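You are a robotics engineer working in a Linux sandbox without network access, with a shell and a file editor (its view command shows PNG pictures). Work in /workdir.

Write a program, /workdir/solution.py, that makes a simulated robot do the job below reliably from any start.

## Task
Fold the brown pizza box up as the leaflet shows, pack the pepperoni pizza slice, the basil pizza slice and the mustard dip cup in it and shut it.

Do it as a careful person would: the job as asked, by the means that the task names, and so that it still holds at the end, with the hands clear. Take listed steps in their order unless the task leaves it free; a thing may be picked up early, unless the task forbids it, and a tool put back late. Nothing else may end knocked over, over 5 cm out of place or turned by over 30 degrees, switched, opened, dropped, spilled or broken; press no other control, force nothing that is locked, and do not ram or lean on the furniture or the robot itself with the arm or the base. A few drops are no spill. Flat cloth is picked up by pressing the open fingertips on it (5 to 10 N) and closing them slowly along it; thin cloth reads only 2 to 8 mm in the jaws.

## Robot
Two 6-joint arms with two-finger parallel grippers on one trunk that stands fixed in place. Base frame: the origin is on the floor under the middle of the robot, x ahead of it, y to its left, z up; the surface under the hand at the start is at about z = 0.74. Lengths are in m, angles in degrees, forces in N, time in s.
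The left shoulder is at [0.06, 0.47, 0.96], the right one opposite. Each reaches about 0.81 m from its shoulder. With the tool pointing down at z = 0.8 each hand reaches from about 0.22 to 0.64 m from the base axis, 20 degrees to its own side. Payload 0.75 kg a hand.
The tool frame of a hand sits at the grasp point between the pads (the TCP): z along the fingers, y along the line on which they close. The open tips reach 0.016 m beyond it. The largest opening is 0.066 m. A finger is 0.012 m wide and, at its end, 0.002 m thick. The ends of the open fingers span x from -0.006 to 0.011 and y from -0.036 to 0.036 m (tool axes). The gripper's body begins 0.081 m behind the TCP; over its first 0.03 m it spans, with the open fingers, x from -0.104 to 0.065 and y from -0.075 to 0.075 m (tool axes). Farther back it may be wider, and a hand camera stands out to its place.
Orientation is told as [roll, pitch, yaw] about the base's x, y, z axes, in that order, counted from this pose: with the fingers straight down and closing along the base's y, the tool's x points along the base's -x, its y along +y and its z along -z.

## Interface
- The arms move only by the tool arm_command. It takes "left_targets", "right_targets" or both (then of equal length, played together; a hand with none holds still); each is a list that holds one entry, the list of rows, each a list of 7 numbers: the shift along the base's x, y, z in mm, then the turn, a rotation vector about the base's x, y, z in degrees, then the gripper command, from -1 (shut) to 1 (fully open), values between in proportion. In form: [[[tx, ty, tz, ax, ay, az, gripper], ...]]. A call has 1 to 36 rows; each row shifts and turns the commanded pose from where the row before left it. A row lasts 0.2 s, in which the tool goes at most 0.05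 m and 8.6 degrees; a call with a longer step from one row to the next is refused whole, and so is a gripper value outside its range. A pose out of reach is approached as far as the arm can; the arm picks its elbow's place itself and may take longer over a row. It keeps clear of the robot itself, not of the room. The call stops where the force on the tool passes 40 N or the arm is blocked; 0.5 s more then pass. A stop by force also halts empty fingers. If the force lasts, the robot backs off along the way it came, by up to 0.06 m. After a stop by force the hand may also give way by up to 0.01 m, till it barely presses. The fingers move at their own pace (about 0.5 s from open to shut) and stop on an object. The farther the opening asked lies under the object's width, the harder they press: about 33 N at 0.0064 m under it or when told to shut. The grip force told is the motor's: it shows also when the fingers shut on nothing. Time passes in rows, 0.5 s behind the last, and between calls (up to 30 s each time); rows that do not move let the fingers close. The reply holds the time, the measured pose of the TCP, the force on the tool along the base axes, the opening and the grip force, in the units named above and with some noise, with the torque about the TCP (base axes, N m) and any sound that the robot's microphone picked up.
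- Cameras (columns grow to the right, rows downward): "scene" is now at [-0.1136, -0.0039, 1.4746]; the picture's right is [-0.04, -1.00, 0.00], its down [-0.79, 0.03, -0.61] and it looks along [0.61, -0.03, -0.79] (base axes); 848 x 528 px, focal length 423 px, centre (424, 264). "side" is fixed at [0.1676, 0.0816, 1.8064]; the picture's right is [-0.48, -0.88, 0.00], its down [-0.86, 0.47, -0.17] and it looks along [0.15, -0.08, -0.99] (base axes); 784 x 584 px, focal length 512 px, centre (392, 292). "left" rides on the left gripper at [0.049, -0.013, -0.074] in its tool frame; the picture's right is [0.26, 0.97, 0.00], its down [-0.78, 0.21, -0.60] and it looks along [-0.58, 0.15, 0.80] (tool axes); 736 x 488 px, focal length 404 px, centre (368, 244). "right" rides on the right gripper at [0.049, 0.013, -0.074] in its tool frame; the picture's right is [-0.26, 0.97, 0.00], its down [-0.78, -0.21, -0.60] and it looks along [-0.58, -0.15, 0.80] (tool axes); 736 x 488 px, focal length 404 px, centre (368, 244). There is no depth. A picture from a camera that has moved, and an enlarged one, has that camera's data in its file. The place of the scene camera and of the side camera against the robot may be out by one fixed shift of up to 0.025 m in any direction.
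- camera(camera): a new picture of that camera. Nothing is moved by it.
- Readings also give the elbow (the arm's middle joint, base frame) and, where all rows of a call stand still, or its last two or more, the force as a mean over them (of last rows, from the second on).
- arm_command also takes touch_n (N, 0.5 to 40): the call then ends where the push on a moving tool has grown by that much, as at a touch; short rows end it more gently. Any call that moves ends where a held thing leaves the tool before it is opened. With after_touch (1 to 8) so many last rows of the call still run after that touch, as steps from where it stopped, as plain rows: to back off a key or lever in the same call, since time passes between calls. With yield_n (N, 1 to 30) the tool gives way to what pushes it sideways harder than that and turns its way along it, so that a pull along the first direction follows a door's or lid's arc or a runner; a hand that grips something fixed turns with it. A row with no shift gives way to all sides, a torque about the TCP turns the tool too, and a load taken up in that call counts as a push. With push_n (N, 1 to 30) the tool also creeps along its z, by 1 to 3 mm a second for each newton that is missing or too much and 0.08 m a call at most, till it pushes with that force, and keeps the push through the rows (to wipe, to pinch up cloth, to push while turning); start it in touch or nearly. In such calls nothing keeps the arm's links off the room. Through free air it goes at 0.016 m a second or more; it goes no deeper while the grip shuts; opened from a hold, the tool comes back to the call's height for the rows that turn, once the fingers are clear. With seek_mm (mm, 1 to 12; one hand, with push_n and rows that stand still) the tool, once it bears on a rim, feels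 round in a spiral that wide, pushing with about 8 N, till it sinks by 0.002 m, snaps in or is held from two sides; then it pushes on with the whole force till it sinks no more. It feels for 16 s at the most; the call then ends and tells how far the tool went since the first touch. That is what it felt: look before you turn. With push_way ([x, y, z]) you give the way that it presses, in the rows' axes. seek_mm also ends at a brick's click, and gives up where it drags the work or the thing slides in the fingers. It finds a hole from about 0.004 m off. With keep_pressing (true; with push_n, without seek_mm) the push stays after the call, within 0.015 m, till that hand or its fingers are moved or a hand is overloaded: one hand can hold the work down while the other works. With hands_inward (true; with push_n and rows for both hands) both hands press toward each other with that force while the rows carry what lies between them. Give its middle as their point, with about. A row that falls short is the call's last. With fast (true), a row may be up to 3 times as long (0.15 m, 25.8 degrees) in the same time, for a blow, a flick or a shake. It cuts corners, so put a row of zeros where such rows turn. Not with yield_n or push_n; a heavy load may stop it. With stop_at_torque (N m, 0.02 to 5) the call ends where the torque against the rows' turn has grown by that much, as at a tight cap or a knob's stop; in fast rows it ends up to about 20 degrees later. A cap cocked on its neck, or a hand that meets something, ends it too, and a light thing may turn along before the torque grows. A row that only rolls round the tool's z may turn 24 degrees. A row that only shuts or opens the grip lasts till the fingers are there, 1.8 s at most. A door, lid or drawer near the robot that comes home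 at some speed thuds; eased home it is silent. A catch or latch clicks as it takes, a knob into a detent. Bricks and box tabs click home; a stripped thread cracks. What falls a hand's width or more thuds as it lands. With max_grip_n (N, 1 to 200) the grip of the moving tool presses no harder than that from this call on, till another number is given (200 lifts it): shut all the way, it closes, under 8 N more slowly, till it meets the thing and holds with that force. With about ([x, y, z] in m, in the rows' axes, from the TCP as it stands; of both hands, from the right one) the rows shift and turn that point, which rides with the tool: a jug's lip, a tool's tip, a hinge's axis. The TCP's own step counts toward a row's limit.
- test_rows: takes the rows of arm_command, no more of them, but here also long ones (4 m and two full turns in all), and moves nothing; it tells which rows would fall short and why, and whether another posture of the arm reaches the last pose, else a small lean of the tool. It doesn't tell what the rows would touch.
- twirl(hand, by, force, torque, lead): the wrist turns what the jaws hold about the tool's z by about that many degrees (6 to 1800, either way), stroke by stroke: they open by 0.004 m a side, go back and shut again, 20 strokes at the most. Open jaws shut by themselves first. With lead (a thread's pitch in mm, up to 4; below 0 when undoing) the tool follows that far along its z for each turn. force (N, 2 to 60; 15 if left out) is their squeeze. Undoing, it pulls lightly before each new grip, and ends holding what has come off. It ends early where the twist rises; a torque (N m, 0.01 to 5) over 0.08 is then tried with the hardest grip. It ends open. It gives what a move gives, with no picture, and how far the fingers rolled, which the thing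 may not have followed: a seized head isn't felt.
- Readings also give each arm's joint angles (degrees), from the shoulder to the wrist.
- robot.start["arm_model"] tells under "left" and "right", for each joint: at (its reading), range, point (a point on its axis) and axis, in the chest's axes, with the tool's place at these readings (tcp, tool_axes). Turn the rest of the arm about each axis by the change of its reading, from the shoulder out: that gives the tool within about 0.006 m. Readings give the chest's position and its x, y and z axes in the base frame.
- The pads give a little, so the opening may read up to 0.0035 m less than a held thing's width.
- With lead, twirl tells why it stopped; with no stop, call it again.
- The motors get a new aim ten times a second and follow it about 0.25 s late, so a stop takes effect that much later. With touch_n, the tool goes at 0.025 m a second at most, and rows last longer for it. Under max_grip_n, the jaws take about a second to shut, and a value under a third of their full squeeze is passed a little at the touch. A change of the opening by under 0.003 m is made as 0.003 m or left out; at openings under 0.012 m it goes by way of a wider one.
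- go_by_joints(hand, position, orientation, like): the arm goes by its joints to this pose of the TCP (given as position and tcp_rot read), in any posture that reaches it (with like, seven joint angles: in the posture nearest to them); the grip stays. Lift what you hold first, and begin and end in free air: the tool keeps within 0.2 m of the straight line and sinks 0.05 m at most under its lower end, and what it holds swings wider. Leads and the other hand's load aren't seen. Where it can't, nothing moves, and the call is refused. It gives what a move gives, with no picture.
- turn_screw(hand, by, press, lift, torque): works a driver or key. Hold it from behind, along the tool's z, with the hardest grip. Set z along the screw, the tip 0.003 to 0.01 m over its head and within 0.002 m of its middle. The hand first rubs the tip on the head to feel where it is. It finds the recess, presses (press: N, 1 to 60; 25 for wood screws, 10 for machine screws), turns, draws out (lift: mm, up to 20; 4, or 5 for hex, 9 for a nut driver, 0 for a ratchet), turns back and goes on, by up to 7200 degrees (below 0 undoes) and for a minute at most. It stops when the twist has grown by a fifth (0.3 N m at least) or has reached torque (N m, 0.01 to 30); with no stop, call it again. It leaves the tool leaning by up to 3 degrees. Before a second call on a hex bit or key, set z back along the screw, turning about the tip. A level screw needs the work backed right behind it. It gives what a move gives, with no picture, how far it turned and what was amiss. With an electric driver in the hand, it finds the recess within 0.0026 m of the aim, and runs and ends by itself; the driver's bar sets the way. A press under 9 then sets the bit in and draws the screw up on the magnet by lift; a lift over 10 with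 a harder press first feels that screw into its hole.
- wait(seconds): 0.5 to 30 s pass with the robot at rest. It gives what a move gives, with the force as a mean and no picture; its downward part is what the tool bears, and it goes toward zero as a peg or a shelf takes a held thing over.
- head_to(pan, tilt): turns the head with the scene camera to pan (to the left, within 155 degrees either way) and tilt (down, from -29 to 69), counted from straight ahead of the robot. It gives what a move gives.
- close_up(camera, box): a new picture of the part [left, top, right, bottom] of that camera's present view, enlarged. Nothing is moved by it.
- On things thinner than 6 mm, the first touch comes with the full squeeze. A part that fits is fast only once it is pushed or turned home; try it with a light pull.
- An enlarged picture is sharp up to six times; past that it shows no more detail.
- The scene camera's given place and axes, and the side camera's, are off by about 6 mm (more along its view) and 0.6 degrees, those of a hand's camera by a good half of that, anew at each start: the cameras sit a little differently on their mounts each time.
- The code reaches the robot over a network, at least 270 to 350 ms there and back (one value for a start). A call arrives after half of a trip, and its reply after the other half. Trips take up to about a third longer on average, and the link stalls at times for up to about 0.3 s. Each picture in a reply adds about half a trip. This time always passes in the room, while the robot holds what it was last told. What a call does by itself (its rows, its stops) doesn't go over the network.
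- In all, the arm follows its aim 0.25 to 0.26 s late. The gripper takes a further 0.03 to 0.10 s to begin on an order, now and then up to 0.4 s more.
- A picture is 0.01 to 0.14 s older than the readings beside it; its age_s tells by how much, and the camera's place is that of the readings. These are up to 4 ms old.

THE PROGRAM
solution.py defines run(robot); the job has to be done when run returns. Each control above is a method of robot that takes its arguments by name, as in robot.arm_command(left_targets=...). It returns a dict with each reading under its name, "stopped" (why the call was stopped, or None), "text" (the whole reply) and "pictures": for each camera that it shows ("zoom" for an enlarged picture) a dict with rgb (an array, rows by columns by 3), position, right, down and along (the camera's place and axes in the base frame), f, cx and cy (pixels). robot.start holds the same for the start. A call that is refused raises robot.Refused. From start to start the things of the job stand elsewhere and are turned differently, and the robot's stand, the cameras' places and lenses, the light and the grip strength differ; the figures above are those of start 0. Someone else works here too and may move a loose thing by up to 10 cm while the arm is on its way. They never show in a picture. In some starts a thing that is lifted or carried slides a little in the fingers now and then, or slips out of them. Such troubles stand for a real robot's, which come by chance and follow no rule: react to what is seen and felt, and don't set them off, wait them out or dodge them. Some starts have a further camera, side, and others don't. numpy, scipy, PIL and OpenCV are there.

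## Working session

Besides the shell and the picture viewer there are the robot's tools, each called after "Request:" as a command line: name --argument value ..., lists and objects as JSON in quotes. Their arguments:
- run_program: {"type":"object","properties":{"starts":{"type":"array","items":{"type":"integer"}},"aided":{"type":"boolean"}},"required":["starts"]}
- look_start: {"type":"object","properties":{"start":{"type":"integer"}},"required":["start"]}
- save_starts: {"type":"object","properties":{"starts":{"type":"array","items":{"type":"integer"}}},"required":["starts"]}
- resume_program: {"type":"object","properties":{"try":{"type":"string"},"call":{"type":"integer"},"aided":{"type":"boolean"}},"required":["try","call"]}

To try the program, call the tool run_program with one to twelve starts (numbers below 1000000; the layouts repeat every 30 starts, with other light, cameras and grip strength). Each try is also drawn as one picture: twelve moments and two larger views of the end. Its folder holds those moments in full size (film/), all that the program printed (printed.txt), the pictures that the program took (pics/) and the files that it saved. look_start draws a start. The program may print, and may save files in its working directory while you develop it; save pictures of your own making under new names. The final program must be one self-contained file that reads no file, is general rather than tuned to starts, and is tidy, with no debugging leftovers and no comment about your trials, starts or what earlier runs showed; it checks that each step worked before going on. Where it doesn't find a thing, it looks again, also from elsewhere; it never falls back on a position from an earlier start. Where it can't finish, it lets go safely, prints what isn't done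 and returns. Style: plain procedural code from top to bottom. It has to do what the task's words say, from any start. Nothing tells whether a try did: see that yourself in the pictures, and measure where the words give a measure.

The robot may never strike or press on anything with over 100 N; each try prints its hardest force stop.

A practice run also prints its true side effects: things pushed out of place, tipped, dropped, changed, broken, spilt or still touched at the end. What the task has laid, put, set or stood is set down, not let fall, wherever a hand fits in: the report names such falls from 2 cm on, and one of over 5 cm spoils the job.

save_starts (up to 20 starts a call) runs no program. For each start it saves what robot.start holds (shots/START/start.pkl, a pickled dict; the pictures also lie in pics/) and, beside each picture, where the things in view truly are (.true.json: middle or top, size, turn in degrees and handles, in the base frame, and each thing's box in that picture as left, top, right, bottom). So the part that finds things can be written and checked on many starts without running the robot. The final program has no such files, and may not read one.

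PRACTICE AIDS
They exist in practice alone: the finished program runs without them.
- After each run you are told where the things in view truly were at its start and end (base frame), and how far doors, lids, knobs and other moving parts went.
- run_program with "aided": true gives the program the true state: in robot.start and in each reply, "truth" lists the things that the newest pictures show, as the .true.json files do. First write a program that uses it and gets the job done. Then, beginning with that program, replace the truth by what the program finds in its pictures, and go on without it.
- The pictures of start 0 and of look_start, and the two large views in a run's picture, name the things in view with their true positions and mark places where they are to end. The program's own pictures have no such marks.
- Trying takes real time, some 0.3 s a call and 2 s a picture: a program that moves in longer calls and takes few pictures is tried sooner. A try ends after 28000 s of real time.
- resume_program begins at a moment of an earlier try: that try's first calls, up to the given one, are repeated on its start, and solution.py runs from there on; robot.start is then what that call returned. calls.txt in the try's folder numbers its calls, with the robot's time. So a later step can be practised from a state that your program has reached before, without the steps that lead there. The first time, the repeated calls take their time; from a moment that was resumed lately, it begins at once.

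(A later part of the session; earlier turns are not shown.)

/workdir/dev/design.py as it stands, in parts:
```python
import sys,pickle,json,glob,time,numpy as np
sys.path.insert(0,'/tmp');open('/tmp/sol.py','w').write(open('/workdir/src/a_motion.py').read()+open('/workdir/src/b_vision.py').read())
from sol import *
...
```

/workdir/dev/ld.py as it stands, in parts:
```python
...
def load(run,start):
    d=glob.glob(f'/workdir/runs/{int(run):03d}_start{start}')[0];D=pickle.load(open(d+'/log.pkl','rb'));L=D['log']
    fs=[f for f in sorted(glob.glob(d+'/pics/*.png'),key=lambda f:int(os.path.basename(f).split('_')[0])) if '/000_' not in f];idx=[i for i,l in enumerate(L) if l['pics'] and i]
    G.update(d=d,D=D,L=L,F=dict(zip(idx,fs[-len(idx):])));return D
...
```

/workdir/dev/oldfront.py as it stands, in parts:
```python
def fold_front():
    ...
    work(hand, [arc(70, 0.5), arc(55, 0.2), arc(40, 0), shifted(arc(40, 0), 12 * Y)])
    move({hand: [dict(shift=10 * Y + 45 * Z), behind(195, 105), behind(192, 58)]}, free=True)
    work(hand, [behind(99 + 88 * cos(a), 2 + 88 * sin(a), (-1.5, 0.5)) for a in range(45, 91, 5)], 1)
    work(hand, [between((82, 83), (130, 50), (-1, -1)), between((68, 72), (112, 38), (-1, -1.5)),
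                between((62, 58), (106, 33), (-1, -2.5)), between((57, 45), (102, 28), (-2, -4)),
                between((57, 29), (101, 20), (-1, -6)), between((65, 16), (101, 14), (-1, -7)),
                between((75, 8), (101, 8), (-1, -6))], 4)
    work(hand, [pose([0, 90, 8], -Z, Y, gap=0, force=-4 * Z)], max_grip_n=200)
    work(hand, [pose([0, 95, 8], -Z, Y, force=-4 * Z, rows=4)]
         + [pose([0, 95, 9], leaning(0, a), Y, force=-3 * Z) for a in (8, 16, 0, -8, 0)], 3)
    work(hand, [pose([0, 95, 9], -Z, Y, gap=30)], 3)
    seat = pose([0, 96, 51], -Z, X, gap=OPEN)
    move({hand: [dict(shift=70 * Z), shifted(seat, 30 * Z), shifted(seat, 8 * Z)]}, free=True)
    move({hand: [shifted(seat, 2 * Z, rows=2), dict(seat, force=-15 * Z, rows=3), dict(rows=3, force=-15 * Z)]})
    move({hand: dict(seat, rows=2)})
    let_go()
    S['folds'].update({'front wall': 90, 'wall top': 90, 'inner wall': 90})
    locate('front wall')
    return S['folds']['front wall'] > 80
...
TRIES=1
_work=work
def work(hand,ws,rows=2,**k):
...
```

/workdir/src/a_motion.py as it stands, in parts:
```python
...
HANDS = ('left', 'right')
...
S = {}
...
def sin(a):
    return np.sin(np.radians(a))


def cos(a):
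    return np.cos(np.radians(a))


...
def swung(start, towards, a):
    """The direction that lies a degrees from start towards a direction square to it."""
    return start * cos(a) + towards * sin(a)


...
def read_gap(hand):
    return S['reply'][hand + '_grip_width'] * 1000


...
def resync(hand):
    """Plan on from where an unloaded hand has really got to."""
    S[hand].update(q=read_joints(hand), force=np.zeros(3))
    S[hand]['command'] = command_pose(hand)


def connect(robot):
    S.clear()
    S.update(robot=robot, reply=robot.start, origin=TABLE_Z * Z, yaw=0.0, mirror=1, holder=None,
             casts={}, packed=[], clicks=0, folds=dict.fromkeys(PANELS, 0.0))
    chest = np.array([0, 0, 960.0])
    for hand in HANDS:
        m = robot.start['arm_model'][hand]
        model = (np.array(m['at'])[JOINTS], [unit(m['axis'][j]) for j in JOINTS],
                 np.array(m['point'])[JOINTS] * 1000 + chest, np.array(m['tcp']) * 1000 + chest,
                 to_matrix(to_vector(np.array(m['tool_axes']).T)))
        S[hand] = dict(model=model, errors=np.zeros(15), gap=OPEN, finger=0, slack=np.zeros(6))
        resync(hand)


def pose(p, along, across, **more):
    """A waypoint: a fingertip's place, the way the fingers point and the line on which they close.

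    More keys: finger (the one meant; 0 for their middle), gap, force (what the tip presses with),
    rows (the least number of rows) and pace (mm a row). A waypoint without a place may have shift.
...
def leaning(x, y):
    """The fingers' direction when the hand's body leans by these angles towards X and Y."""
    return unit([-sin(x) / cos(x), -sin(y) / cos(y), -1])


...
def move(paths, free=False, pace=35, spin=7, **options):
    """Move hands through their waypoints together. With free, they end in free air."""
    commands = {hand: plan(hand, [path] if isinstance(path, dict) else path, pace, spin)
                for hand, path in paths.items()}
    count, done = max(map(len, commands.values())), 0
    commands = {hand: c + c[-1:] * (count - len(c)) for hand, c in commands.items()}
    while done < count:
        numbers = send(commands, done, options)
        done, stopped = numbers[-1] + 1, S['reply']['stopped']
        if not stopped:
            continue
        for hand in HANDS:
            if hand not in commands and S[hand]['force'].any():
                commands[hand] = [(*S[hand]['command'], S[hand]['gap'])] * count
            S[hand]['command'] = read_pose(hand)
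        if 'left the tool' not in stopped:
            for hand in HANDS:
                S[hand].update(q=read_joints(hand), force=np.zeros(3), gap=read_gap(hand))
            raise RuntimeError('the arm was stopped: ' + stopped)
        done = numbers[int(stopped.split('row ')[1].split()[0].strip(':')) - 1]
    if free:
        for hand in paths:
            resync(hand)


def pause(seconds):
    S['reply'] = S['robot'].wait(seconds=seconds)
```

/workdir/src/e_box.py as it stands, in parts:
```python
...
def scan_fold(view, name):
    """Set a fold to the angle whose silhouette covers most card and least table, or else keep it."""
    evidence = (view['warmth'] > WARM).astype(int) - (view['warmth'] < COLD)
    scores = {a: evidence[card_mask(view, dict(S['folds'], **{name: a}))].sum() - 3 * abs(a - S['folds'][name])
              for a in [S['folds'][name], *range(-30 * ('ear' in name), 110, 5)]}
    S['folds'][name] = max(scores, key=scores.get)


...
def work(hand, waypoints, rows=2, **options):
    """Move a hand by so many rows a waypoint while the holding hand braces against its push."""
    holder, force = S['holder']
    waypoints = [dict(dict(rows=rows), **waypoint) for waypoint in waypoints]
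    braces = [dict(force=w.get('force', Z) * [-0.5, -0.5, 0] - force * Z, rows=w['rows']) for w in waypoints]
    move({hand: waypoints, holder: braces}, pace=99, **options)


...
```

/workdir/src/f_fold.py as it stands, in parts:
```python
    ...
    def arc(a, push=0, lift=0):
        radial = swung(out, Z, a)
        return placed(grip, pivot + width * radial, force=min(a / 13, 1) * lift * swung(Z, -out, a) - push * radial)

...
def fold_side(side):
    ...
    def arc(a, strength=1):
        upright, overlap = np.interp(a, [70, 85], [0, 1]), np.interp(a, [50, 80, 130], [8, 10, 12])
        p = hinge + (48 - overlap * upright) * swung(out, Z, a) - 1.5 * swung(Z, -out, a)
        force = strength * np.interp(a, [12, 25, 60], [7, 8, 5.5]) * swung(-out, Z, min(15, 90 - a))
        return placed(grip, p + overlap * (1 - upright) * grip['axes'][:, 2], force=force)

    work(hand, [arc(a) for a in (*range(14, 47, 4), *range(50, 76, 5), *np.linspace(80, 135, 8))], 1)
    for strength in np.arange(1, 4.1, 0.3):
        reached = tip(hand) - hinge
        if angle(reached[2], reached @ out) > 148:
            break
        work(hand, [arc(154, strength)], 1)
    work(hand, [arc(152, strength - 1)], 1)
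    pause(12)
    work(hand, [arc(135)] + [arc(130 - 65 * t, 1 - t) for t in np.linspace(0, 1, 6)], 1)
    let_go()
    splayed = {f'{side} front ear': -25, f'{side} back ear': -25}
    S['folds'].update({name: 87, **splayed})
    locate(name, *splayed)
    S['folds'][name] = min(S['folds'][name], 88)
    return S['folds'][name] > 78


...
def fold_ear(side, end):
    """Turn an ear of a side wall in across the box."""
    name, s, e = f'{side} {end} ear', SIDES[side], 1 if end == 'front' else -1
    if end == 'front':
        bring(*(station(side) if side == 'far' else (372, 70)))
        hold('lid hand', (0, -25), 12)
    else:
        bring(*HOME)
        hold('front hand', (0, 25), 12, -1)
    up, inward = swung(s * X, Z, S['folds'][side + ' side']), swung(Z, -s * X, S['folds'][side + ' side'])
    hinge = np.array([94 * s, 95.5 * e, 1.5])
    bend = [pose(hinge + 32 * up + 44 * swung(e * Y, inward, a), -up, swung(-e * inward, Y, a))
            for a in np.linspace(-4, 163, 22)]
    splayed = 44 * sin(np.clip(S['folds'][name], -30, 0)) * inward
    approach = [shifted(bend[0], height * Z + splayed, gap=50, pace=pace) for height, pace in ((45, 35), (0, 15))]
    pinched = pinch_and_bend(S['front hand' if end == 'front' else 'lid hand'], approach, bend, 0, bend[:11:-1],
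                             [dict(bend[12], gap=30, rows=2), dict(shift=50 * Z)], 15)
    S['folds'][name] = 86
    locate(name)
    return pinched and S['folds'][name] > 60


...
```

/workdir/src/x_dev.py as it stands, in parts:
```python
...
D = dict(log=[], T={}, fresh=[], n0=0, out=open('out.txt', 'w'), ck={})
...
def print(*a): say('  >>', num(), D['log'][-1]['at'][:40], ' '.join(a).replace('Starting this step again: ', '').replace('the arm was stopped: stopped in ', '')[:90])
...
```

```bash
cd /workdir && ./o | cut -c1-170; python3 dev/tr.py 59 3 289 305 fw,wt,iw,lfe,rfe,ls,rs | cut -c1-4,60-190
```

```text
== 059_start3
8 front FAIL #306 720s (372 -17 0) err(0 -0) 0.2 | seen fw=42 wt=90 iw=90 | true fw=46 wt=39 iw=66
END #306 720.4
289  r(-0 187 53) lag(0 0 -1) F(3 -2 -2) g66 fw=37 wt=10 iw=1 lfe=86 rfe=84 ls=84 rs=86
290  r(1 194 57) lag(1 2 -1) F(0 -0 1) g57 fw=37 wt=10 iw=1 lfe=86 rfe=84 ls=84 rs=86
291 r(1 96 90) lag(1 -3 1) F(-4 3 1) g56 fw=85 wt=14 iw=4 lfe=89 rfe=89 ls=84 rs=85
292  r(5 55 48) lag(5 -1 3) F(-3 5 8) g47 fw=91 wt=54 iw=47 lfe=97 rfe=99 ls=84 rs=85
293  r(0 57 27) lag(0 -1 -2) F(-2 3 5) g43 fw=90 wt=65 iw=65 lfe=93 rfe=93 ls=87 rs=87
294 r(-1 65 12) lag(-1 -0 -4) F(1 -1 1) g33 fw=88 wt=72 iw=76 lfe=89 rfe=89 ls=88 rs=88
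295 -1 65 12) lag(-1 -0 -4) F(0 1 -2) g33 fw=88 wt=72 iw=76 lfe=89 rfe=89 ls=88 rs=88
296 r(-1 75 10) lag(-1 -0 2) F(1 0 2) g23 fw=88 wt=70 iw=92 lfe=90 rfe=90 ls=88 rs=88
297 -1 75 10) lag(-1 -0 2) F(-3 5 3) g23 fw=88 wt=70 iw=92 lfe=90 rfe=90 ls=88 rs=88
298 (1 92 9) lag(1 2 1) F(1 -1 -4) g8 fw=90 wt=70 iw=110 lfe=90 rfe=90 ls=88 rs=88
299 r(-1 93 12) lag(-1 -2 3) F(1 -3 -0) g8 fw=90 wt=62 iw=117 lfe=90 rfe=90 ls=88 rs=88
300 (-1 90 15) lag(-1 -5 6) F(0 -3 -4) g30 fw=88 wt=59 iw=101 lfe=89 rfe=90 ls=88 rs=88
301 r(2 93 68) lag(2 -3 9) F(1 -1 1) g66 fw=52 wt=39 iw=66 lfe=86 rfe=85 ls=85 rs=87
302 (1 95 51) lag(1 -1 0) F(4 -2 23) g65 fw=47 wt=44 iw=81 lfe=88 rfe=88 ls=91 rs=91
303  r(1 95 51) lag(1 -1 0) F(2 -1 10) g66 fw=46 wt=44 iw=81 lfe=88 rfe=88 ls=91 rs=91
304 6 wt=39 iw=66 lfe=86 rfe=84 ls=85 rs=87
305 
```

```bash
cd /workdir && python3 - <<'E'
import pickle,glob
for d in sorted(glob.glob('runs/05[3-9]_*')):
    try: D=pickle.load(open(d+'/log.pkl','rb'))
    except Exception as e: continue
    for i,l in enumerate(D['log']):
        if l['r'].get('stopped'): print(d[5:],i+D['n0'],l['at'][:30],l['r']['stopped'][:150])
E
grep -h "side wall\|near side\|far side" runs/05[3-6]_*/out.txt | cut -c1-140
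```

```text
2 near side wall ok #117 227s (403 42 -2) err(-0 0) 0.7 | seen ns=112 | true rbe=-19 rs=85 rfe=-19
3 far side wall ok #150 316s (350 99 3) err(0 1) 0.1 | seen fs=89 | true lbe=-26 lfe=-26 ls=88
2 near side wall FAIL #112 231s (398 34 -1) err(-0 0) -0.3 | seen ns=61 | true rbe=-16 rfe=-16 rs=84
2 near side wall ok #129 288s (396 33 -1) err(-0 0) -0.3 | seen ns=115 | true rbe=-28 rfe=-28 rs=88
3 far side wall ok #198 456s (329 105 7) err(-0 -0) -0.0 | seen fs=90 | true lbe=-31 lfe=-31 ls=88
2 near side wall ok #131 270s (430 42 -2) err(-2 1) -0.1 | seen ns=110 | true rbe=-25 rs=86 rfe=-25
3 far side wall ok #176 392s (342 103 2) err(-2 2) -0.5 | seen fs=89 | true lbe=-28 lfe=-28 ls=87
2 near side wall ok #161 317s (438 42 -3) err(-1 0) -0.3 | seen ns=112 | true rbe=-22 rfe=-22 rs=86
3 far side wall ok #207 437s (340 106 3) err(-1 -2) 0.3 | seen fs=90 | true lbe=-27 lfe=-27 ls=89
2 near side wall ok #161 329s (435 -41 1) err(0 -1) 0.3 | seen ns=113 | true lbe=-21 ls=85 lfe=-21
3 far side wall ok #207 450s (340 -102 -2) err(1 -0) -0.1 | seen fs=92 | true rbe=-32 rfe=-32 rs=90
2 near side wall FAIL #136 282s (398 37 -1) err(1 0) -0.4 | seen ns=61 | true rfe=-17 rs=84 rbe=-17
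2 near side wall ok #153 338s (397 36 -1) err(0 0) -0.4 | seen ns=96 | true rfe=-29 rs=88 rbe=-29
3 far side wall ok #198 461s (342 101 2) err(1 -0) -0.4 | seen fs=92 | true lfe=-33 ls=90 lbe=-33
2 near side wall ok #116 217s (399 43 -1) err(1 1) 0.3 | seen ns=88 nfe=-21 nbe=-20 | true rbe=-20 rs=85 rfe=-20
3 far side wall ok #154 316s (352 96 1) err(0 1) 0.9 | seen fs=88 ffe=-32 fbe=-32 | true lbe=-32 lfe=-32 ls=88
2 near side wall ok #125 258s (433 42 -2) err(-2 0) 0.2 | seen ns=88 nfe=-17 nbe=-17 | true rbe=-14 rs=84 rfe=-14
3 far side wall ok #171 381s (343 102 2) err(-2 1) 0.2 | seen fs=88 ffe=-32 fbe=-32 | true lbe=-32 lfe=-32 ls=89
2 near side wall ok #160 328s (434 -41 2) err(-0 -0) -0.2 | seen ns=88 nfe=-21 nbe=-21 | true lbe=-18 ls=84 lfe=-18
3 far side wall ok #199 437s (342 -104 -2) err(0 0) -0.2 | seen fs=88 ffe=-25 fbe=-25 | true rbe=-25 rfe=-25 rs=87Traceback (most recent call last):
  File "<stdin>", line 6, in <module>
KeyError: 'at'
```

```bash
cd /workdir && python3 - <<'E'
import pickle,glob
for d in sorted(glob.glob('runs/05[3-9]_*')):
    try: D=pickle.load(open(d+'/log.pkl','rb'))
    except Exception as e: continue
    for i,l in enumerate(D['log']):
        if l['r'].get('stopped'): print(d[5:],i+D['n0'],l.get('at','')[:30],l['r']['stopped'][:150])
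E
grep -h "left the tool" runs/0*/out.txt runs/0*/printed.txt | cut -c1-200 | head -5
```

```text
054_start1 90  stopped in row 10 (left hand): the held thing left the tool; the commanded pose is now the measured one
054_start13 55  stopped in row 5 (left hand): the held thing left the tool; the commanded pose is now the measured one
055_start0 177 pinch_and_bend:1049<fold_ear:1 stopped in row 11 (left hand): the force on the tool passed its limit at 42 N (the readings are from after the stop); the commanded pose is now the me
055_start0 194 pinch_and_bend:1049<fold_ear:1 stopped in row 11 (left hand): the force on the tool passed its limit at 40 N (the readings are from after the stop); the commanded pose is now the me
055_start0 211 pinch_and_bend:1049<fold_ear:1 stopped in row 11 (left hand): the force on the tool passed its limit at 41 N (the readings are from after the stop); the commanded pose is now the me
055_start1 232 pinch_and_bend:1049<fold_ear:1 stopped in row 11 (left hand): the force on the tool passed its limit at 42 N (the readings are from after the stop); the commanded pose is now the me
055_start1 249 pinch_and_bend:1049<fold_ear:1 stopped in row 12 (left hand): the force on the tool passed its limit at 41 N (the readings are from after the stop); the commanded pose is now the me
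055_start1 266 pinch_and_bend:1049<fold_ear:1 stopped in row 12 (left hand): the force on the tool passed its limit at 42 N (the readings are from after the stop); the commanded pose is now the me
055_start11 203 pinch_and_bend:1049<fold_ear:1 stopped in row 11 (left hand): the force on the tool passed its limit at 43 N (the readings are from after the stop); the commanded pose is now the me
055_start11 220 pinch_and_bend:1049<fold_ear:1 stopped in row 11 (left hand): the force on the tool passed its limit at 40 N (the readings are from after the stop); the commanded pose is now the me
055_start11 237 pinch_and_bend:1049<fold_ear:1 stopped in row 12 (left hand): the force on the tool passed its limit at 40 N (the readings are from after the stop); the commanded pose is now the me
055_start18 234 pinch_and_bend:1049<fold_ear:1 stopped in row 11 (left hand): the force on the tool passed its limit at 41 N (the readings are from after the stop); the commanded pose is now the me
055_start18 251 pinch_and_bend:1049<fold_ear:1 stopped in row 14 (left hand): the force on the tool passed its limit at 42 N (the readings are from after the stop); the commanded pose is now the me
055_start3 234 pinch_and_bend:1049<fold_ear:1 stopped in row 11 (right hand): the force on the tool passed its limit at 41 N (the readings are from after the stop); the commanded pose is now the m
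055_start3 251 pinch_and_bend:1049<fold_ear:1 stopped in row 12 (right hand): the force on the tool passed its limit at 43 N (the readings are from after the stop); the commanded pose is now the m
055_start3 268 pinch_and_bend:1049<fold_ear:1 stopped in row 12 (right hand): the force on the tool passed its limit at 41 N (the readings are from after the stop); the commanded pose is now the m
058_start3 296 fold_front:1110<try_to:915<run stopped in row 4 (right hand): the held thing left the tool; the commanded pose is now the measured one
058_start3 298 fold_front:1110<try_to:915<run stopped in row 4 (right hand): the held thing left the tool; the commanded pose is now the measured one
059_start3 294 fold_front:1428<try_to:915<run stopped in row 4 (right hand): the held thing left the tool; the commanded pose is now the measured one
059_start3 296 fold_front:1428<try_to:915<run stopped in row 4 (right hand): the held thing left the tool; the commanded pose is now the measured one
STOP stopped in row 3 (left hand): the held thing left the tool; the commanded pose is now the measured one
stopped in row 3 (left hand): the held thing left the tool; the commanded pose is now the measured one
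  ( stopped in row 3 (left hand): the held thing left the tool; 
  ( stopped in row 3 (right hand): the held thing left the tool;
  ( stopped in row 3 (right hand): the held thing left the tool;
```

```bash
cd /workdir && python3 dev/tr.py 56 3 146 160 ls,lfe | cut -c1-4,22-190; python3 dev/tr.py 56 3 188 199 rs,rfe | cut -c1-4,22-190; grep -h " ear " runs/056_*/out.txt | cut -c1-140
```

```text
146 -15 4) lag(3 1 -1) F(4 -3 21) g66 r(-137 6 18) lag(-1 0 -6) F(-13 0 -4) g66 ls=23 lfe=0
147 -14 4) lag(3 1 -1) F(1 -1 26) g66 r(-152 6 20) lag(0 0 -1) F(2 -4 -2) g66 ls=6 lfe=0
148 =6 lfe=0
149 -15 4) lag(3 1 -1) F(1 0 26) g66 r(-149 58 9) lag(-1 -2 0) F(-1 -1 1) g66 ls=6 lfe=0
150 -14 4) lag(3 1 -1) F(2 2 23) g66 r(-148 61 1) lag(-0 1 1) F(-1 1 17) g65 ls=6 lfe=0
151 -14 4) lag(3 1 -1) F(1 -2 24) g66 r(-143 61 1) lag(0 1 0) F(-11 5 10) g66 ls=6 lfe=0
152 (24 -15 4) lag(4 1 -1) F(-1 -4 24) g66 r(-65 59 31) lag(4 -1 3) F(-5 1 8) g66 ls=135 lfe=-1
153 (25 -15 4) lag(4 1 -1) F(2 0 23) g66 r(-61 59 26) lag(1 -1 8) F(-9 7 20) g66 ls=143 lfe=-15
154 (25 -15 4) lag(4 1 -1) F(2 0 23) g66 r(-59 59 23) lag(3 -1 4) F(-8 6 17) g66 ls=149 lfe=-35
155 (24 -15 4) lag(4 1 -1) F(-2 -4 24) g66 r(-60 59 24) lag(3 -1 5) F(2 -4 3) g66 ls=147 lfe=-38
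156 15 4) lag(4 1 -1) F(-2 -3 24) g66 r(-61 59 26) lag(2 -1 6) F(1 -2 4) g65 ls=144 lfe=-26
157 (25 -15 4) lag(4 1 -1) F(-2 -3 26) g66 r(-113 60 34) lag(1 1 -1) F(3 -3 -2) g66 ls=84 lfe=-18
158 -15 4) lag(4 1 -1) F(1 -1 25) g66 ls=84 lfe=-18
159 18
160 e=-18
188  -15 4) lag(-2 2 -1) F(-5 -3 26) g66 r(143 60 1) lag(0 -1 0) F(15 -4 3) g66 rs=4 rfe=0
189 (-22 -14 4) lag(-4 3 -1) F(-4 -2 24) g66 r(67 59 29) lag(-2 -1 1) F(6 -1 6) g66 rs=135 rfe=-1
190 (-22 -14 4) lag(-4 3 -1) F(-2 -1 23) g66 r(67 59 25) lag(5 -1 7) F(5 1 18) g65 rs=140 rfe=-8
191 (-22 -14 4) lag(-4 3 -1) F(-2 -1 23) g66 r(65 59 23) lag(2 -1 4) F(3 1 17) g66 rs=145 rfe=-22
192 (-22 -14 4) lag(-4 3 -1) F(-5 -3 23) g66 r(64 58 21) lag(1 -2 3) F(6 1 16) g66 rs=148 rfe=-31
193 (-22 -14 4) lag(-4 3 -1) F(-3 -2 20) g66 r(63 59 20) lag(0 -1 1) F(8 -1 16) g66 rs=151 rfe=-43
194 (-22 -14 4) lag(-4 3 -1) F(-4 -3 24) g66 r(62 59 20) lag(-1 -1 0) F(5 -2 2) g66 rs=152 rfe=-52
195 -14 4) lag(-4 3 -1) F(-3 -2 22) g66 r(63 59 22) lag(1 -1 2) F(7 -0 0) g66 rs=147 rfe=-36
196 (-22 -14 4) lag(-4 3 -1) F(-2 -2 24) g66 r(113 57 36) lag(-1 -2 -0) F(-3 2 0) g66 rs=87 rfe=-25
197  -14 4) lag(-4 3 -1) F(-0 -2 23) g66 rs=87 rfe=-25
198 25
199 e=-25
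4 far front ear ok #166 351s (351 96 2) err(1 1) 0.0 | seen ffe=84 | true lfe=85
5 near front ear ok #185 408s (375 70 -0) err(0 1) 0.4 | seen nfe=86 | true rfe=85
6 far back ear ok #204 463s (377 17 -1) err(1 0) 0.2 | seen fbe=84 | true lbe=86 ls=87
7 near back ear ok #216 500s (377 17 -1) err(1 0) 0.2 | seen nbe=86 | true rbe=86
4 far front ear ok #183 417s (342 102 2) err(-2 1) 0.5 | seen ffe=87 | true lfe=86 ls=88
5 near front ear ok #202 476s (372 71 0) err(-2 1) -0.2 | seen nfe=86 | true rfe=85
6 far back ear ok #221 533s (375 19 -1) err(-2 1) 0.4 | seen fbe=85 | true lbe=85
7 near back ear ok #233 570s (375 19 -1) err(-2 1) 0.4 | seen nbe=86 | true rbe=86
4 far front ear ok #211 472s (341 -104 -3) err(-0 -0) 0.5 | seen ffe=86 | true rfe=84
5 near front ear ok #230 529s (372 -69 -1) err(-0 0) -0.3 | seen nfe=86 | true lfe=86
6 far back ear ok #249 584s (374 -18 -0) err(0 0) 0.0 | seen fbe=85 | true rbe=85
7 near back ear ok #261 620s (373 -18 -0) err(-0 -0) -0.1 | seen nbe=86 | true lbe=86
```

```bash
cd /workdir && python3 - <<'E'
import re
p='src/a_motion.py';s=open(p).read()
old=s[s.index("        for hand in HANDS:\n            if hand not in commands and"):s.index("        done = numbers[int(stopped")]
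new='''        for hand in HANDS:
            if hand not in commands and S[hand]['force'].any():
                commands[hand] = [(*S[hand]['command'], S[hand]['gap'])] * count
        planned = {hand: dict(q=S[hand]['q'], force=S[hand]['force']) for hand in commands}
        for hand in HANDS:
            resync(hand)
        if 'left the tool' not in stopped:
            for hand in HANDS:
                S[hand]['gap'] = read_gap(hand)
            raise RuntimeError('the arm was stopped: ' + stopped)
        for hand in commands:
            S[hand].update(planned[hand])
'''
open(p,'w').write(s.replace(old,new))
p='src/f_fold.py';s=open(p).read()
s=s.replace("reached @ out) > 148:","reached @ out) > 149 - s:").replace("    pause(12)\n    work(hand, [arc(135)]","    pause(24 - 6 * s)\n    work(hand, [arc(135)]").replace("np.clip(S['folds'][name], -30, 0)","np.clip(S['folds'][name], -40, 0)")
open(p,'w').write(s)
p='src/e_box.py';s=open(p).read()
s=s.replace("range(-30 * ('ear' in name), 110, 5)","range(-40 * ('ear' in name), 110, 5)")
open(p,'w').write(s)
p='dev/oldfront.py';s=open(p).read()
a=s.index("    work(hand, [pose([0, 95, 8], -Z, Y, force=-4 * Z, rows=4)]");b=s.index("    work(hand, [pose([0, 95, 9], -Z, Y, gap=30)], 3)")
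s=s[:a]+'''    def pinching(lean, squeeze=8):
        gap, across = 9 * cos(lean) + 41 * abs(sin(lean)), swung(Y, -Z, lean)
        return pose([0, 101, 10] - (gap / 2 + 1) * across, leaning(0, lean), across, gap=max(0, gap - squeeze), force=-4 * Z)
    S['clicks'] = 0
    work(hand, [pinching(0)], 4)
    for _ in range(3):
        work(hand, [pinching(a, -8) for a in (0, 8, 16, 24, 32)], 2)
        for a in (32, 24, 16, 8, 0, -6, 0):
            work(hand, [pinching(a)], 4)
        if S['clicks'] >= 2: break
'''+s[b:]
s=s[:s.index('_work=work')]
open(p,'w').write(s)
E
./mkr 56 3 8 8 dev/oldfront.py
```

```text
try 056_start3 call 261
```

Request:
resume_program --try "056_start3" --call 261 --aided true

```text
start 3: the program ran to its end; ended at 766 s after 68 calls; force stops 0; side effects: none; picture: runs/060_start3/film.png
truly, at the start (base frame, m): brown pizza box middle [0.444, -0.094, 0.741], turned 28.0 degrees; pepperoni pizza slice middle [0.454, 0.358, 0.75], turned 146.0 degrees; brown pizza box inside top [0.443, -0.093, 0.743], turned 28.0 degrees; basil pizza slice middle [0.664, 0.381, 0.75], turned 179.0 degrees; mustard dip cup middle [0.5, -0.41, 0.754], turned -117.0 degrees; brown pizza box right lid wing middle [0.426, 0.173, 0.741], turned to 0.0 degrees (shut 90.0, open 0.0); brown pizza box lid middle [0.331, 0.119, 0.741], turned to -0.0 degrees (shut 90.0, open 0.0); brown pizza box lid flap middle [0.278, 0.22, 0.741], turned to 0.0 degrees (shut 90.0, open 0.0); brown pizza box left back ear middle [0.282, -0.041, 0.741], turned to 0.0 degrees (shut 90.0, open 0.0); brown pizza box left side middle [0.339, -0.149, 0.741], turned to 0.0 degrees (shut 90.0, open 0.0); brown pizza box back wall middle [0.386, 0.015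, 0.741], turned to -0.0 degrees (shut 90.0, open 0.0); brown pizza box right back ear middle [0.491, 0.069, 0.741], turned to 0.0 degrees (shut 90.0, open 0.0); brown pizza box left lid wing middle [0.234, 0.072, 0.741], turned to 0.0 degrees (shut 90.0, open 0.0); brown pizza box left front ear middle [0.398, -0.26, 0.741], turned to -0.0 degrees (shut 90.0, open 0.0); brown pizza box front wall middle [0.502, -0.203, 0.741], turned to -0.0 degrees (shut 90.0, open 0.0); brown pizza box wall top middle [0.514, -0.227, 0.741], turned to -0.0 degrees (shut 90.0, open 0.0)
truly, at the end (base frame, m): brown pizza box middle [0.37, -0.041, 0.742], turned 12.0 degrees; pepperoni pizza slice middle [0.38, -0.48, 0.75], turned 146.0 degrees; brown pizza box inside top [0.37, -0.039, 0.743], turned 12.0 degrees; basil pizza slice middle [0.558, -0.518, 0.75], turned -180.0 degrees; mustard dip cup middle [0.5, -0.41, 0.754], turned -117.0 degrees; brown pizza box lid flap middle [0.296, 0.306, 0.742], turned to 0.1 degrees (shut 90.0, open 0.0); brown pizza box right lid wing middle [0.425, 0.221, 0.742], turned to 0.1 degrees (shut 90.0, open 0.0); brown pizza box wall top middle [0.399, -0.174, 0.777], turned to 28.4 degrees (shut 90.0, open 0.0); brown pizza box lid middle [0.32, 0.195, 0.741], turned to -0.0 degrees (shut 90.0, open 0.0); brown pizza box inner wall middle [0.395, -0.156, 0.793], turned to 74.8 degrees (shut 90.0, open 0.0); brown pizza box left front ear middle [0.325, -0.151, 0.768], turned to 85.4 degrees (shut 90.0, open 0.0); brown pizza box front wall middle [0.395, -0.156, 0.758], turned to 41.6 degrees (shut 90.0, open 0.0); brown pizza box left lid wing middle [0.213, 0.175, 0.742], turned to 0.1 degrees (shut 90.0, open 0.0)
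truly, parts that move: brown pizza box right lid wing turns from 90 (shut) to 0 (open) degrees: 0 at the start, 0 to 0.1 on the way, 0.1 at the end; brown pizza box lid turns from 90 (shut) to 0 (open) degrees: -0 at the start, -0.1 to 0.1 on the way, -0 at the end; brown pizza box lid flap turns from 90 (shut) to 0 (open) degrees: 0 at the start, 0 to 0.1 on the way, 0.1 at the end; brown pizza box left back ear turns from 90 (shut) to 0 (open) degrees: 0 at the start, 0 to 85.8 on the way, 82.4 at the end; brown pizza box left side turns from 90 (shut) to 0 (open) degrees: 0 at the start, 0 to 89.5 on the way, 84.9 at the end; brown pizza box back wall turns from 90 (shut) to 0 (open) degrees: -0 at the start, -0 to 4 on the way, 0 at the end; brown pizza box right back ear turns from 90 (shut) to 0 (open) degrees: 0 at the start, 0 to 85.1 on the way, 84.8 at the end; brown pizza box left lid wing turns from 90 (shut) to 0 (open) degrees: 0 at the start, 0 to 0.1 on the way, 0.1 at the end
```

```bash
cd /workdir && ./o | cut -c1-170; python3 dev/tr.py 60 3 291 335 fw,wt,iw,ls,rs | cut -c1-4,45-190
```

```text
== 060_start3
8 front FAIL #329 766s (370 -41 12) err(0 -0) 0.2 | seen fw=24 wt=90 iw=90 | true lbe=82 fw=42 wt=28 iw=75
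END #329 765.8
291 F(-0 -2 17) g66 r(1 97 90) lag(1 -3 1) F(-3 3 1) g56 fw=84 wt=14 iw=4 ls=84 rs=85
292 F(-1 -2 5) g66 r(-2 78 3) lag(-2 1 -5) F(-1 2 5) g20 fw=89 wt=58 iw=108 ls=87 rs=87
293 F(6 7 12) g66 r(-2 74 3) lag(-2 -1 -5) F(2 -3 3) g26 fw=89 wt=49 iw=106 ls=87 rs=87
294 F(3 5 13) g66 r(-5 89 3) lag(-5 -1 -5) F(5 -9 -5) g24 fw=89 wt=42 iw=115 ls=87 rs=87
295 ) F(2 5 13) g66 r(-9 91 4) lag(-9 -5 -6) F(4 -11 -8) g23 fw=90 wt=40 iw=118 ls=87 rs=87
296  F(-1 3 17) g66 r(-13 84 12) lag(-13 -4 -6) F(2 -9 -9) g39 fw=87 wt=33 iw=108 ls=88 rs=88
297  F(1 -0 -1) g66 r(-13 86 11) lag(-13 -2 -7) F(-0 -0 0) g35 fw=87 wt=38 iw=106 ls=88 rs=88
298  F(-0 -0 4) g66 r(-12 87 11) lag(-12 -0 -7) F(-0 -1 -4) g28 fw=88 wt=40 iw=112 ls=89 rs=89
299  F(1 6 15) g66 r(-12 87 11) lag(-12 -0 -7) F(-1 -3 -0) g28 fw=88 wt=42 iw=112 ls=89 rs=89
300  F(1 3 18) g66 r(-8 88 6) lag(-8 -1 -9) F(-8 6 6) g26 fw=88 wt=48 iw=108 ls=89 rs=89
301  F(0 3 16) g66 r(-6 89 4) lag(-6 -1 -9) F(-5 1 2) g27 fw=88 wt=48 iw=108 ls=89 rs=89
302 ) F(1 3 13) g66 r(-6 91 2) lag(-6 -2 -9) F(-3 2 2) g24 fw=88 wt=46 iw=112 ls=89 rs=89
303 ) F(1 3 14) g66 r(-6 92 3) lag(-6 -4 -7) F(-6 2 6) g25 fw=89 wt=45 iw=111 ls=88 rs=89
304 ) F(1 3 13) g66 r(-6 92 5) lag(-6 -2 -4) F(-8 8 12) g25 fw=90 wt=42 iw=113 ls=87 rs=89
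305 ) F(-0 2 16) g66 r(-6 93 3) lag(-6 -3 -7) F(3 -5 3) g22 fw=90 wt=34 iw=124 ls=87 rs=88
306  F(2 3 16) g66 r(-7 83 14) lag(-7 -4 -4) F(2 -5 -6) g39 fw=87 wt=38 iw=102 ls=87 rs=88
307  F(0 0 3) g66 r(-8 87 12) lag(-8 -1 -7) F(1 -1 -3) g28 fw=88 wt=38 iw=115 ls=88 rs=88
308  F(-1 2 17) g66 r(-8 87 11) lag(-8 -1 -7) F(0 -3 -1) g28 fw=88 wt=40 iw=114 ls=88 rs=88
309  F(-2 0 17) g66 r(-6 88 6) lag(-6 -0 -9) F(-5 5 3) g26 fw=88 wt=48 iw=108 ls=89 rs=89
310  F(-2 0 16) g66 r(-5 90 4) lag(-5 -0 -9) F(-4 3 4) g27 fw=88 wt=48 iw=108 ls=89 rs=89
311 ) F(1 2 14) g66 r(-5 92 2) lag(-5 -1 -9) F(-4 2 1) g24 fw=89 wt=45 iw=112 ls=89 rs=89
312 ) F(0 2 13) g66 r(-5 93 3) lag(-5 -3 -7) F(-4 3 4) g24 fw=89 wt=45 iw=112 ls=88 rs=89
313 ) F(-0 2 15) g66 r(-5 93 5) lag(-5 -0 -4) F(-6 7 10) g25 fw=90 wt=41 iw=115 ls=87 rs=89
314 ) F(-0 0 16) g66 r(-5 94 3) lag(-5 -2 -7) F(5 -6 2) g22 fw=90 wt=33 iw=125 ls=87 rs=88
315 ) F(1 3 14) g66 r(-5 86 14) lag(-5 -2 -4) F(1 -5 1) g48 fw=81 wt=30 iw=96 ls=88 rs=88
316 ) F(0 2 14) g66 r(-5 86 14) lag(-5 -2 -4) F(3 -5 0) g48 fw=81 wt=28 iw=98 ls=88 rs=88
317 ) F(1 4 13) g66 r(-5 88 9) lag(-5 -0 -7) F(-5 4 10) g39 fw=85 wt=19 iw=118 ls=89 rs=89
318  F(-1 3 15) g66 r(-5 95 3) lag(-5 5 -10) F(-5 6 7) g22 fw=90 wt=30 iw=130 ls=90 rs=90
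319 ) F(-0 1 15) g66 r(-4 95 2) lag(-4 2 -9) F(-6 5 6) g22 fw=90 wt=34 iw=125 ls=90 rs=90
320 ) F(1 2 15) g66 r(-4 95 3) lag(-4 -0 -7) F(-5 4 7) g23 fw=90 wt=36 iw=122 ls=88 rs=89
321 ) F(0 -1 15) g66 r(-4 95 5) lag(-4 2 -5) F(-9 10 14) g24 fw=90 wt=36 iw=121 ls=87 rs=89
322 ) F(-1 1 18) g66 r(-4 95 3) lag(-4 -0 -7) F(4 -4 0) g22 fw=90 wt=32 iw=126 ls=87 rs=88
323 ) F(-0 0 17) g66 r(-3 93 4) lag(-3 -2 -5) F(-3 1 2) g30 fw=88 wt=39 iw=111 ls=87 rs=88
324 -1) F(-2 2 16) g66 r(-2 97 51) lag(-2 1 -8) F(-1 1 1) g63 fw=52 wt=28 iw=75 ls=85 rs=87
325 -1) F(-2 3 16) g66 r(-7 103 34) lag(-7 7 -17) F(2 -0 2) g63 fw=42 wt=28 iw=75 ls=85 rs=87
326 -1) F(-2 2 16) g66 r(-6 102 36) lag(-6 6 -15) F(1 -2 -1) g63 fw=42 wt=28 iw=75 ls=85 rs=87
327 (-2 1 16) g66 fw=42 wt=28 iw=75 ls=85 rs=87
328 
329 
```

```bash
cd /workdir && ls runs/060_start3/film; python3 - <<'E'
import pickle,numpy as np
D=pickle.load(open('runs/060_start3/log.pkl','rb'))
for i,l in enumerate(D['log']):
    n=i+D['n0']
    if 290<=n<=306:
        r=l['r'];T={t['name']:t for t in r.get('truth',[])};b=T.get('brown pizza box')
        print(n,r['clock'],'gripF',r.get('right_grip_force'),r.get('right_position'),r.get('right_tcp_rot'),b and (b['centre'],b['yaw']),(r.get('stopped') or '')[:40])
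E
```

```text
00_620s.png
01_620s.png
02_653s.png
03_653s.png
04_690s.png
05_690s.png
06_727s.png
07_727s.png
08_766s.png
09_766s.png
10_766s.png
11_766s.png
290 679.4 gripF 0.0 [0.3775, -0.2474, 0.7956] [35.1, -2.0, 1.7] ([0.374, -0.018, 0.741], 0.0) 
291 682.3 gripF 0.0 [0.3775, -0.1496, 0.8294] [35.3, -2.2, 1.9] ([0.374, -0.018, 0.741], 0.0) 
292 689.7 gripF 10.4 [0.3718, -0.1073, 0.761] [0.0, 0.9, 3.4] ([0.374, -0.018, 0.741], 0.0) stopped in row 28 (right hand): the held
293 691.3 gripF 6.2 [0.3716, -0.1059, 0.7611] [0.3, 0.8, 3.5] ([0.374, -0.019, 0.741], 0.0) 
294 692.6 gripF 15.9 [0.3684, -0.1074, 0.7609] [1.1, 0.6, 3.4] ([0.372, -0.02, 0.741], 0.0) 
295 694.8 gripF 19.0 [0.3647, -0.1095, 0.7611] [1.0, 0.8, 3.2] ([0.369, -0.022, 0.742], -1.0) 
296 698.1 gripF 3.7 [0.364, -0.112, 0.768] [32.1, -1.4, 3.1] ([0.364, -0.026, 0.746], -1.0) 
297 699.6 gripF 2.5 [0.3641, -0.1141, 0.7671] [31.8, -1.2, 2.9] ([0.364, -0.028, 0.747], -1.0) stopped in row 1 (right hand): the held 
298 701.2 gripF 3.2 [0.3648, -0.1153, 0.7675] [31.7, -1.0, 3.1] ([0.365, -0.028, 0.748], -1.0) stopped in row 2 (right hand): the held 
299 702.8 gripF 19.2 [0.3652, -0.1154, 0.7672] [31.8, -1.1, 3.1] ([0.365, -0.028, 0.748], 0.0) 
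300 705.0 gripF 20.5 [0.3685, -0.1136, 0.7633] [24.1, 0.0, 3.5] ([0.368, -0.026, 0.747], 0.0) 
301 706.6 gripF 19.7 [0.3692, -0.1127, 0.762] [16.6, 0.2, 3.5] ([0.369, -0.024, 0.745], 1.0) 
302 708.4 gripF 19.6 [0.3683, -0.112, 0.7598] [8.2, 0.8, 3.7] ([0.369, -0.023, 0.742], 0.0) 
303 710.0 gripF 20.2 [0.3677, -0.1102, 0.7607] [0.8, 1.5, 3.8] ([0.369, -0.023, 0.741], 0.0) 
304 711.6 gripF 20.2 [0.3676, -0.1086, 0.762] [-5.2, 2.1, 3.9] ([0.369, -0.023, 0.741], 0.0) 
305 713.2 gripF 18.5 [0.368, -0.1111, 0.7607] [0.6, 1.5, 3.9] ([0.369, -0.023, 0.741], 1.0) 
306 716.0 gripF 2.8 [0.3697, -0.1116, 0.77] [32.0, -1.6, 3.6] ([0.367, -0.027, 0.748], 0.0) 
```

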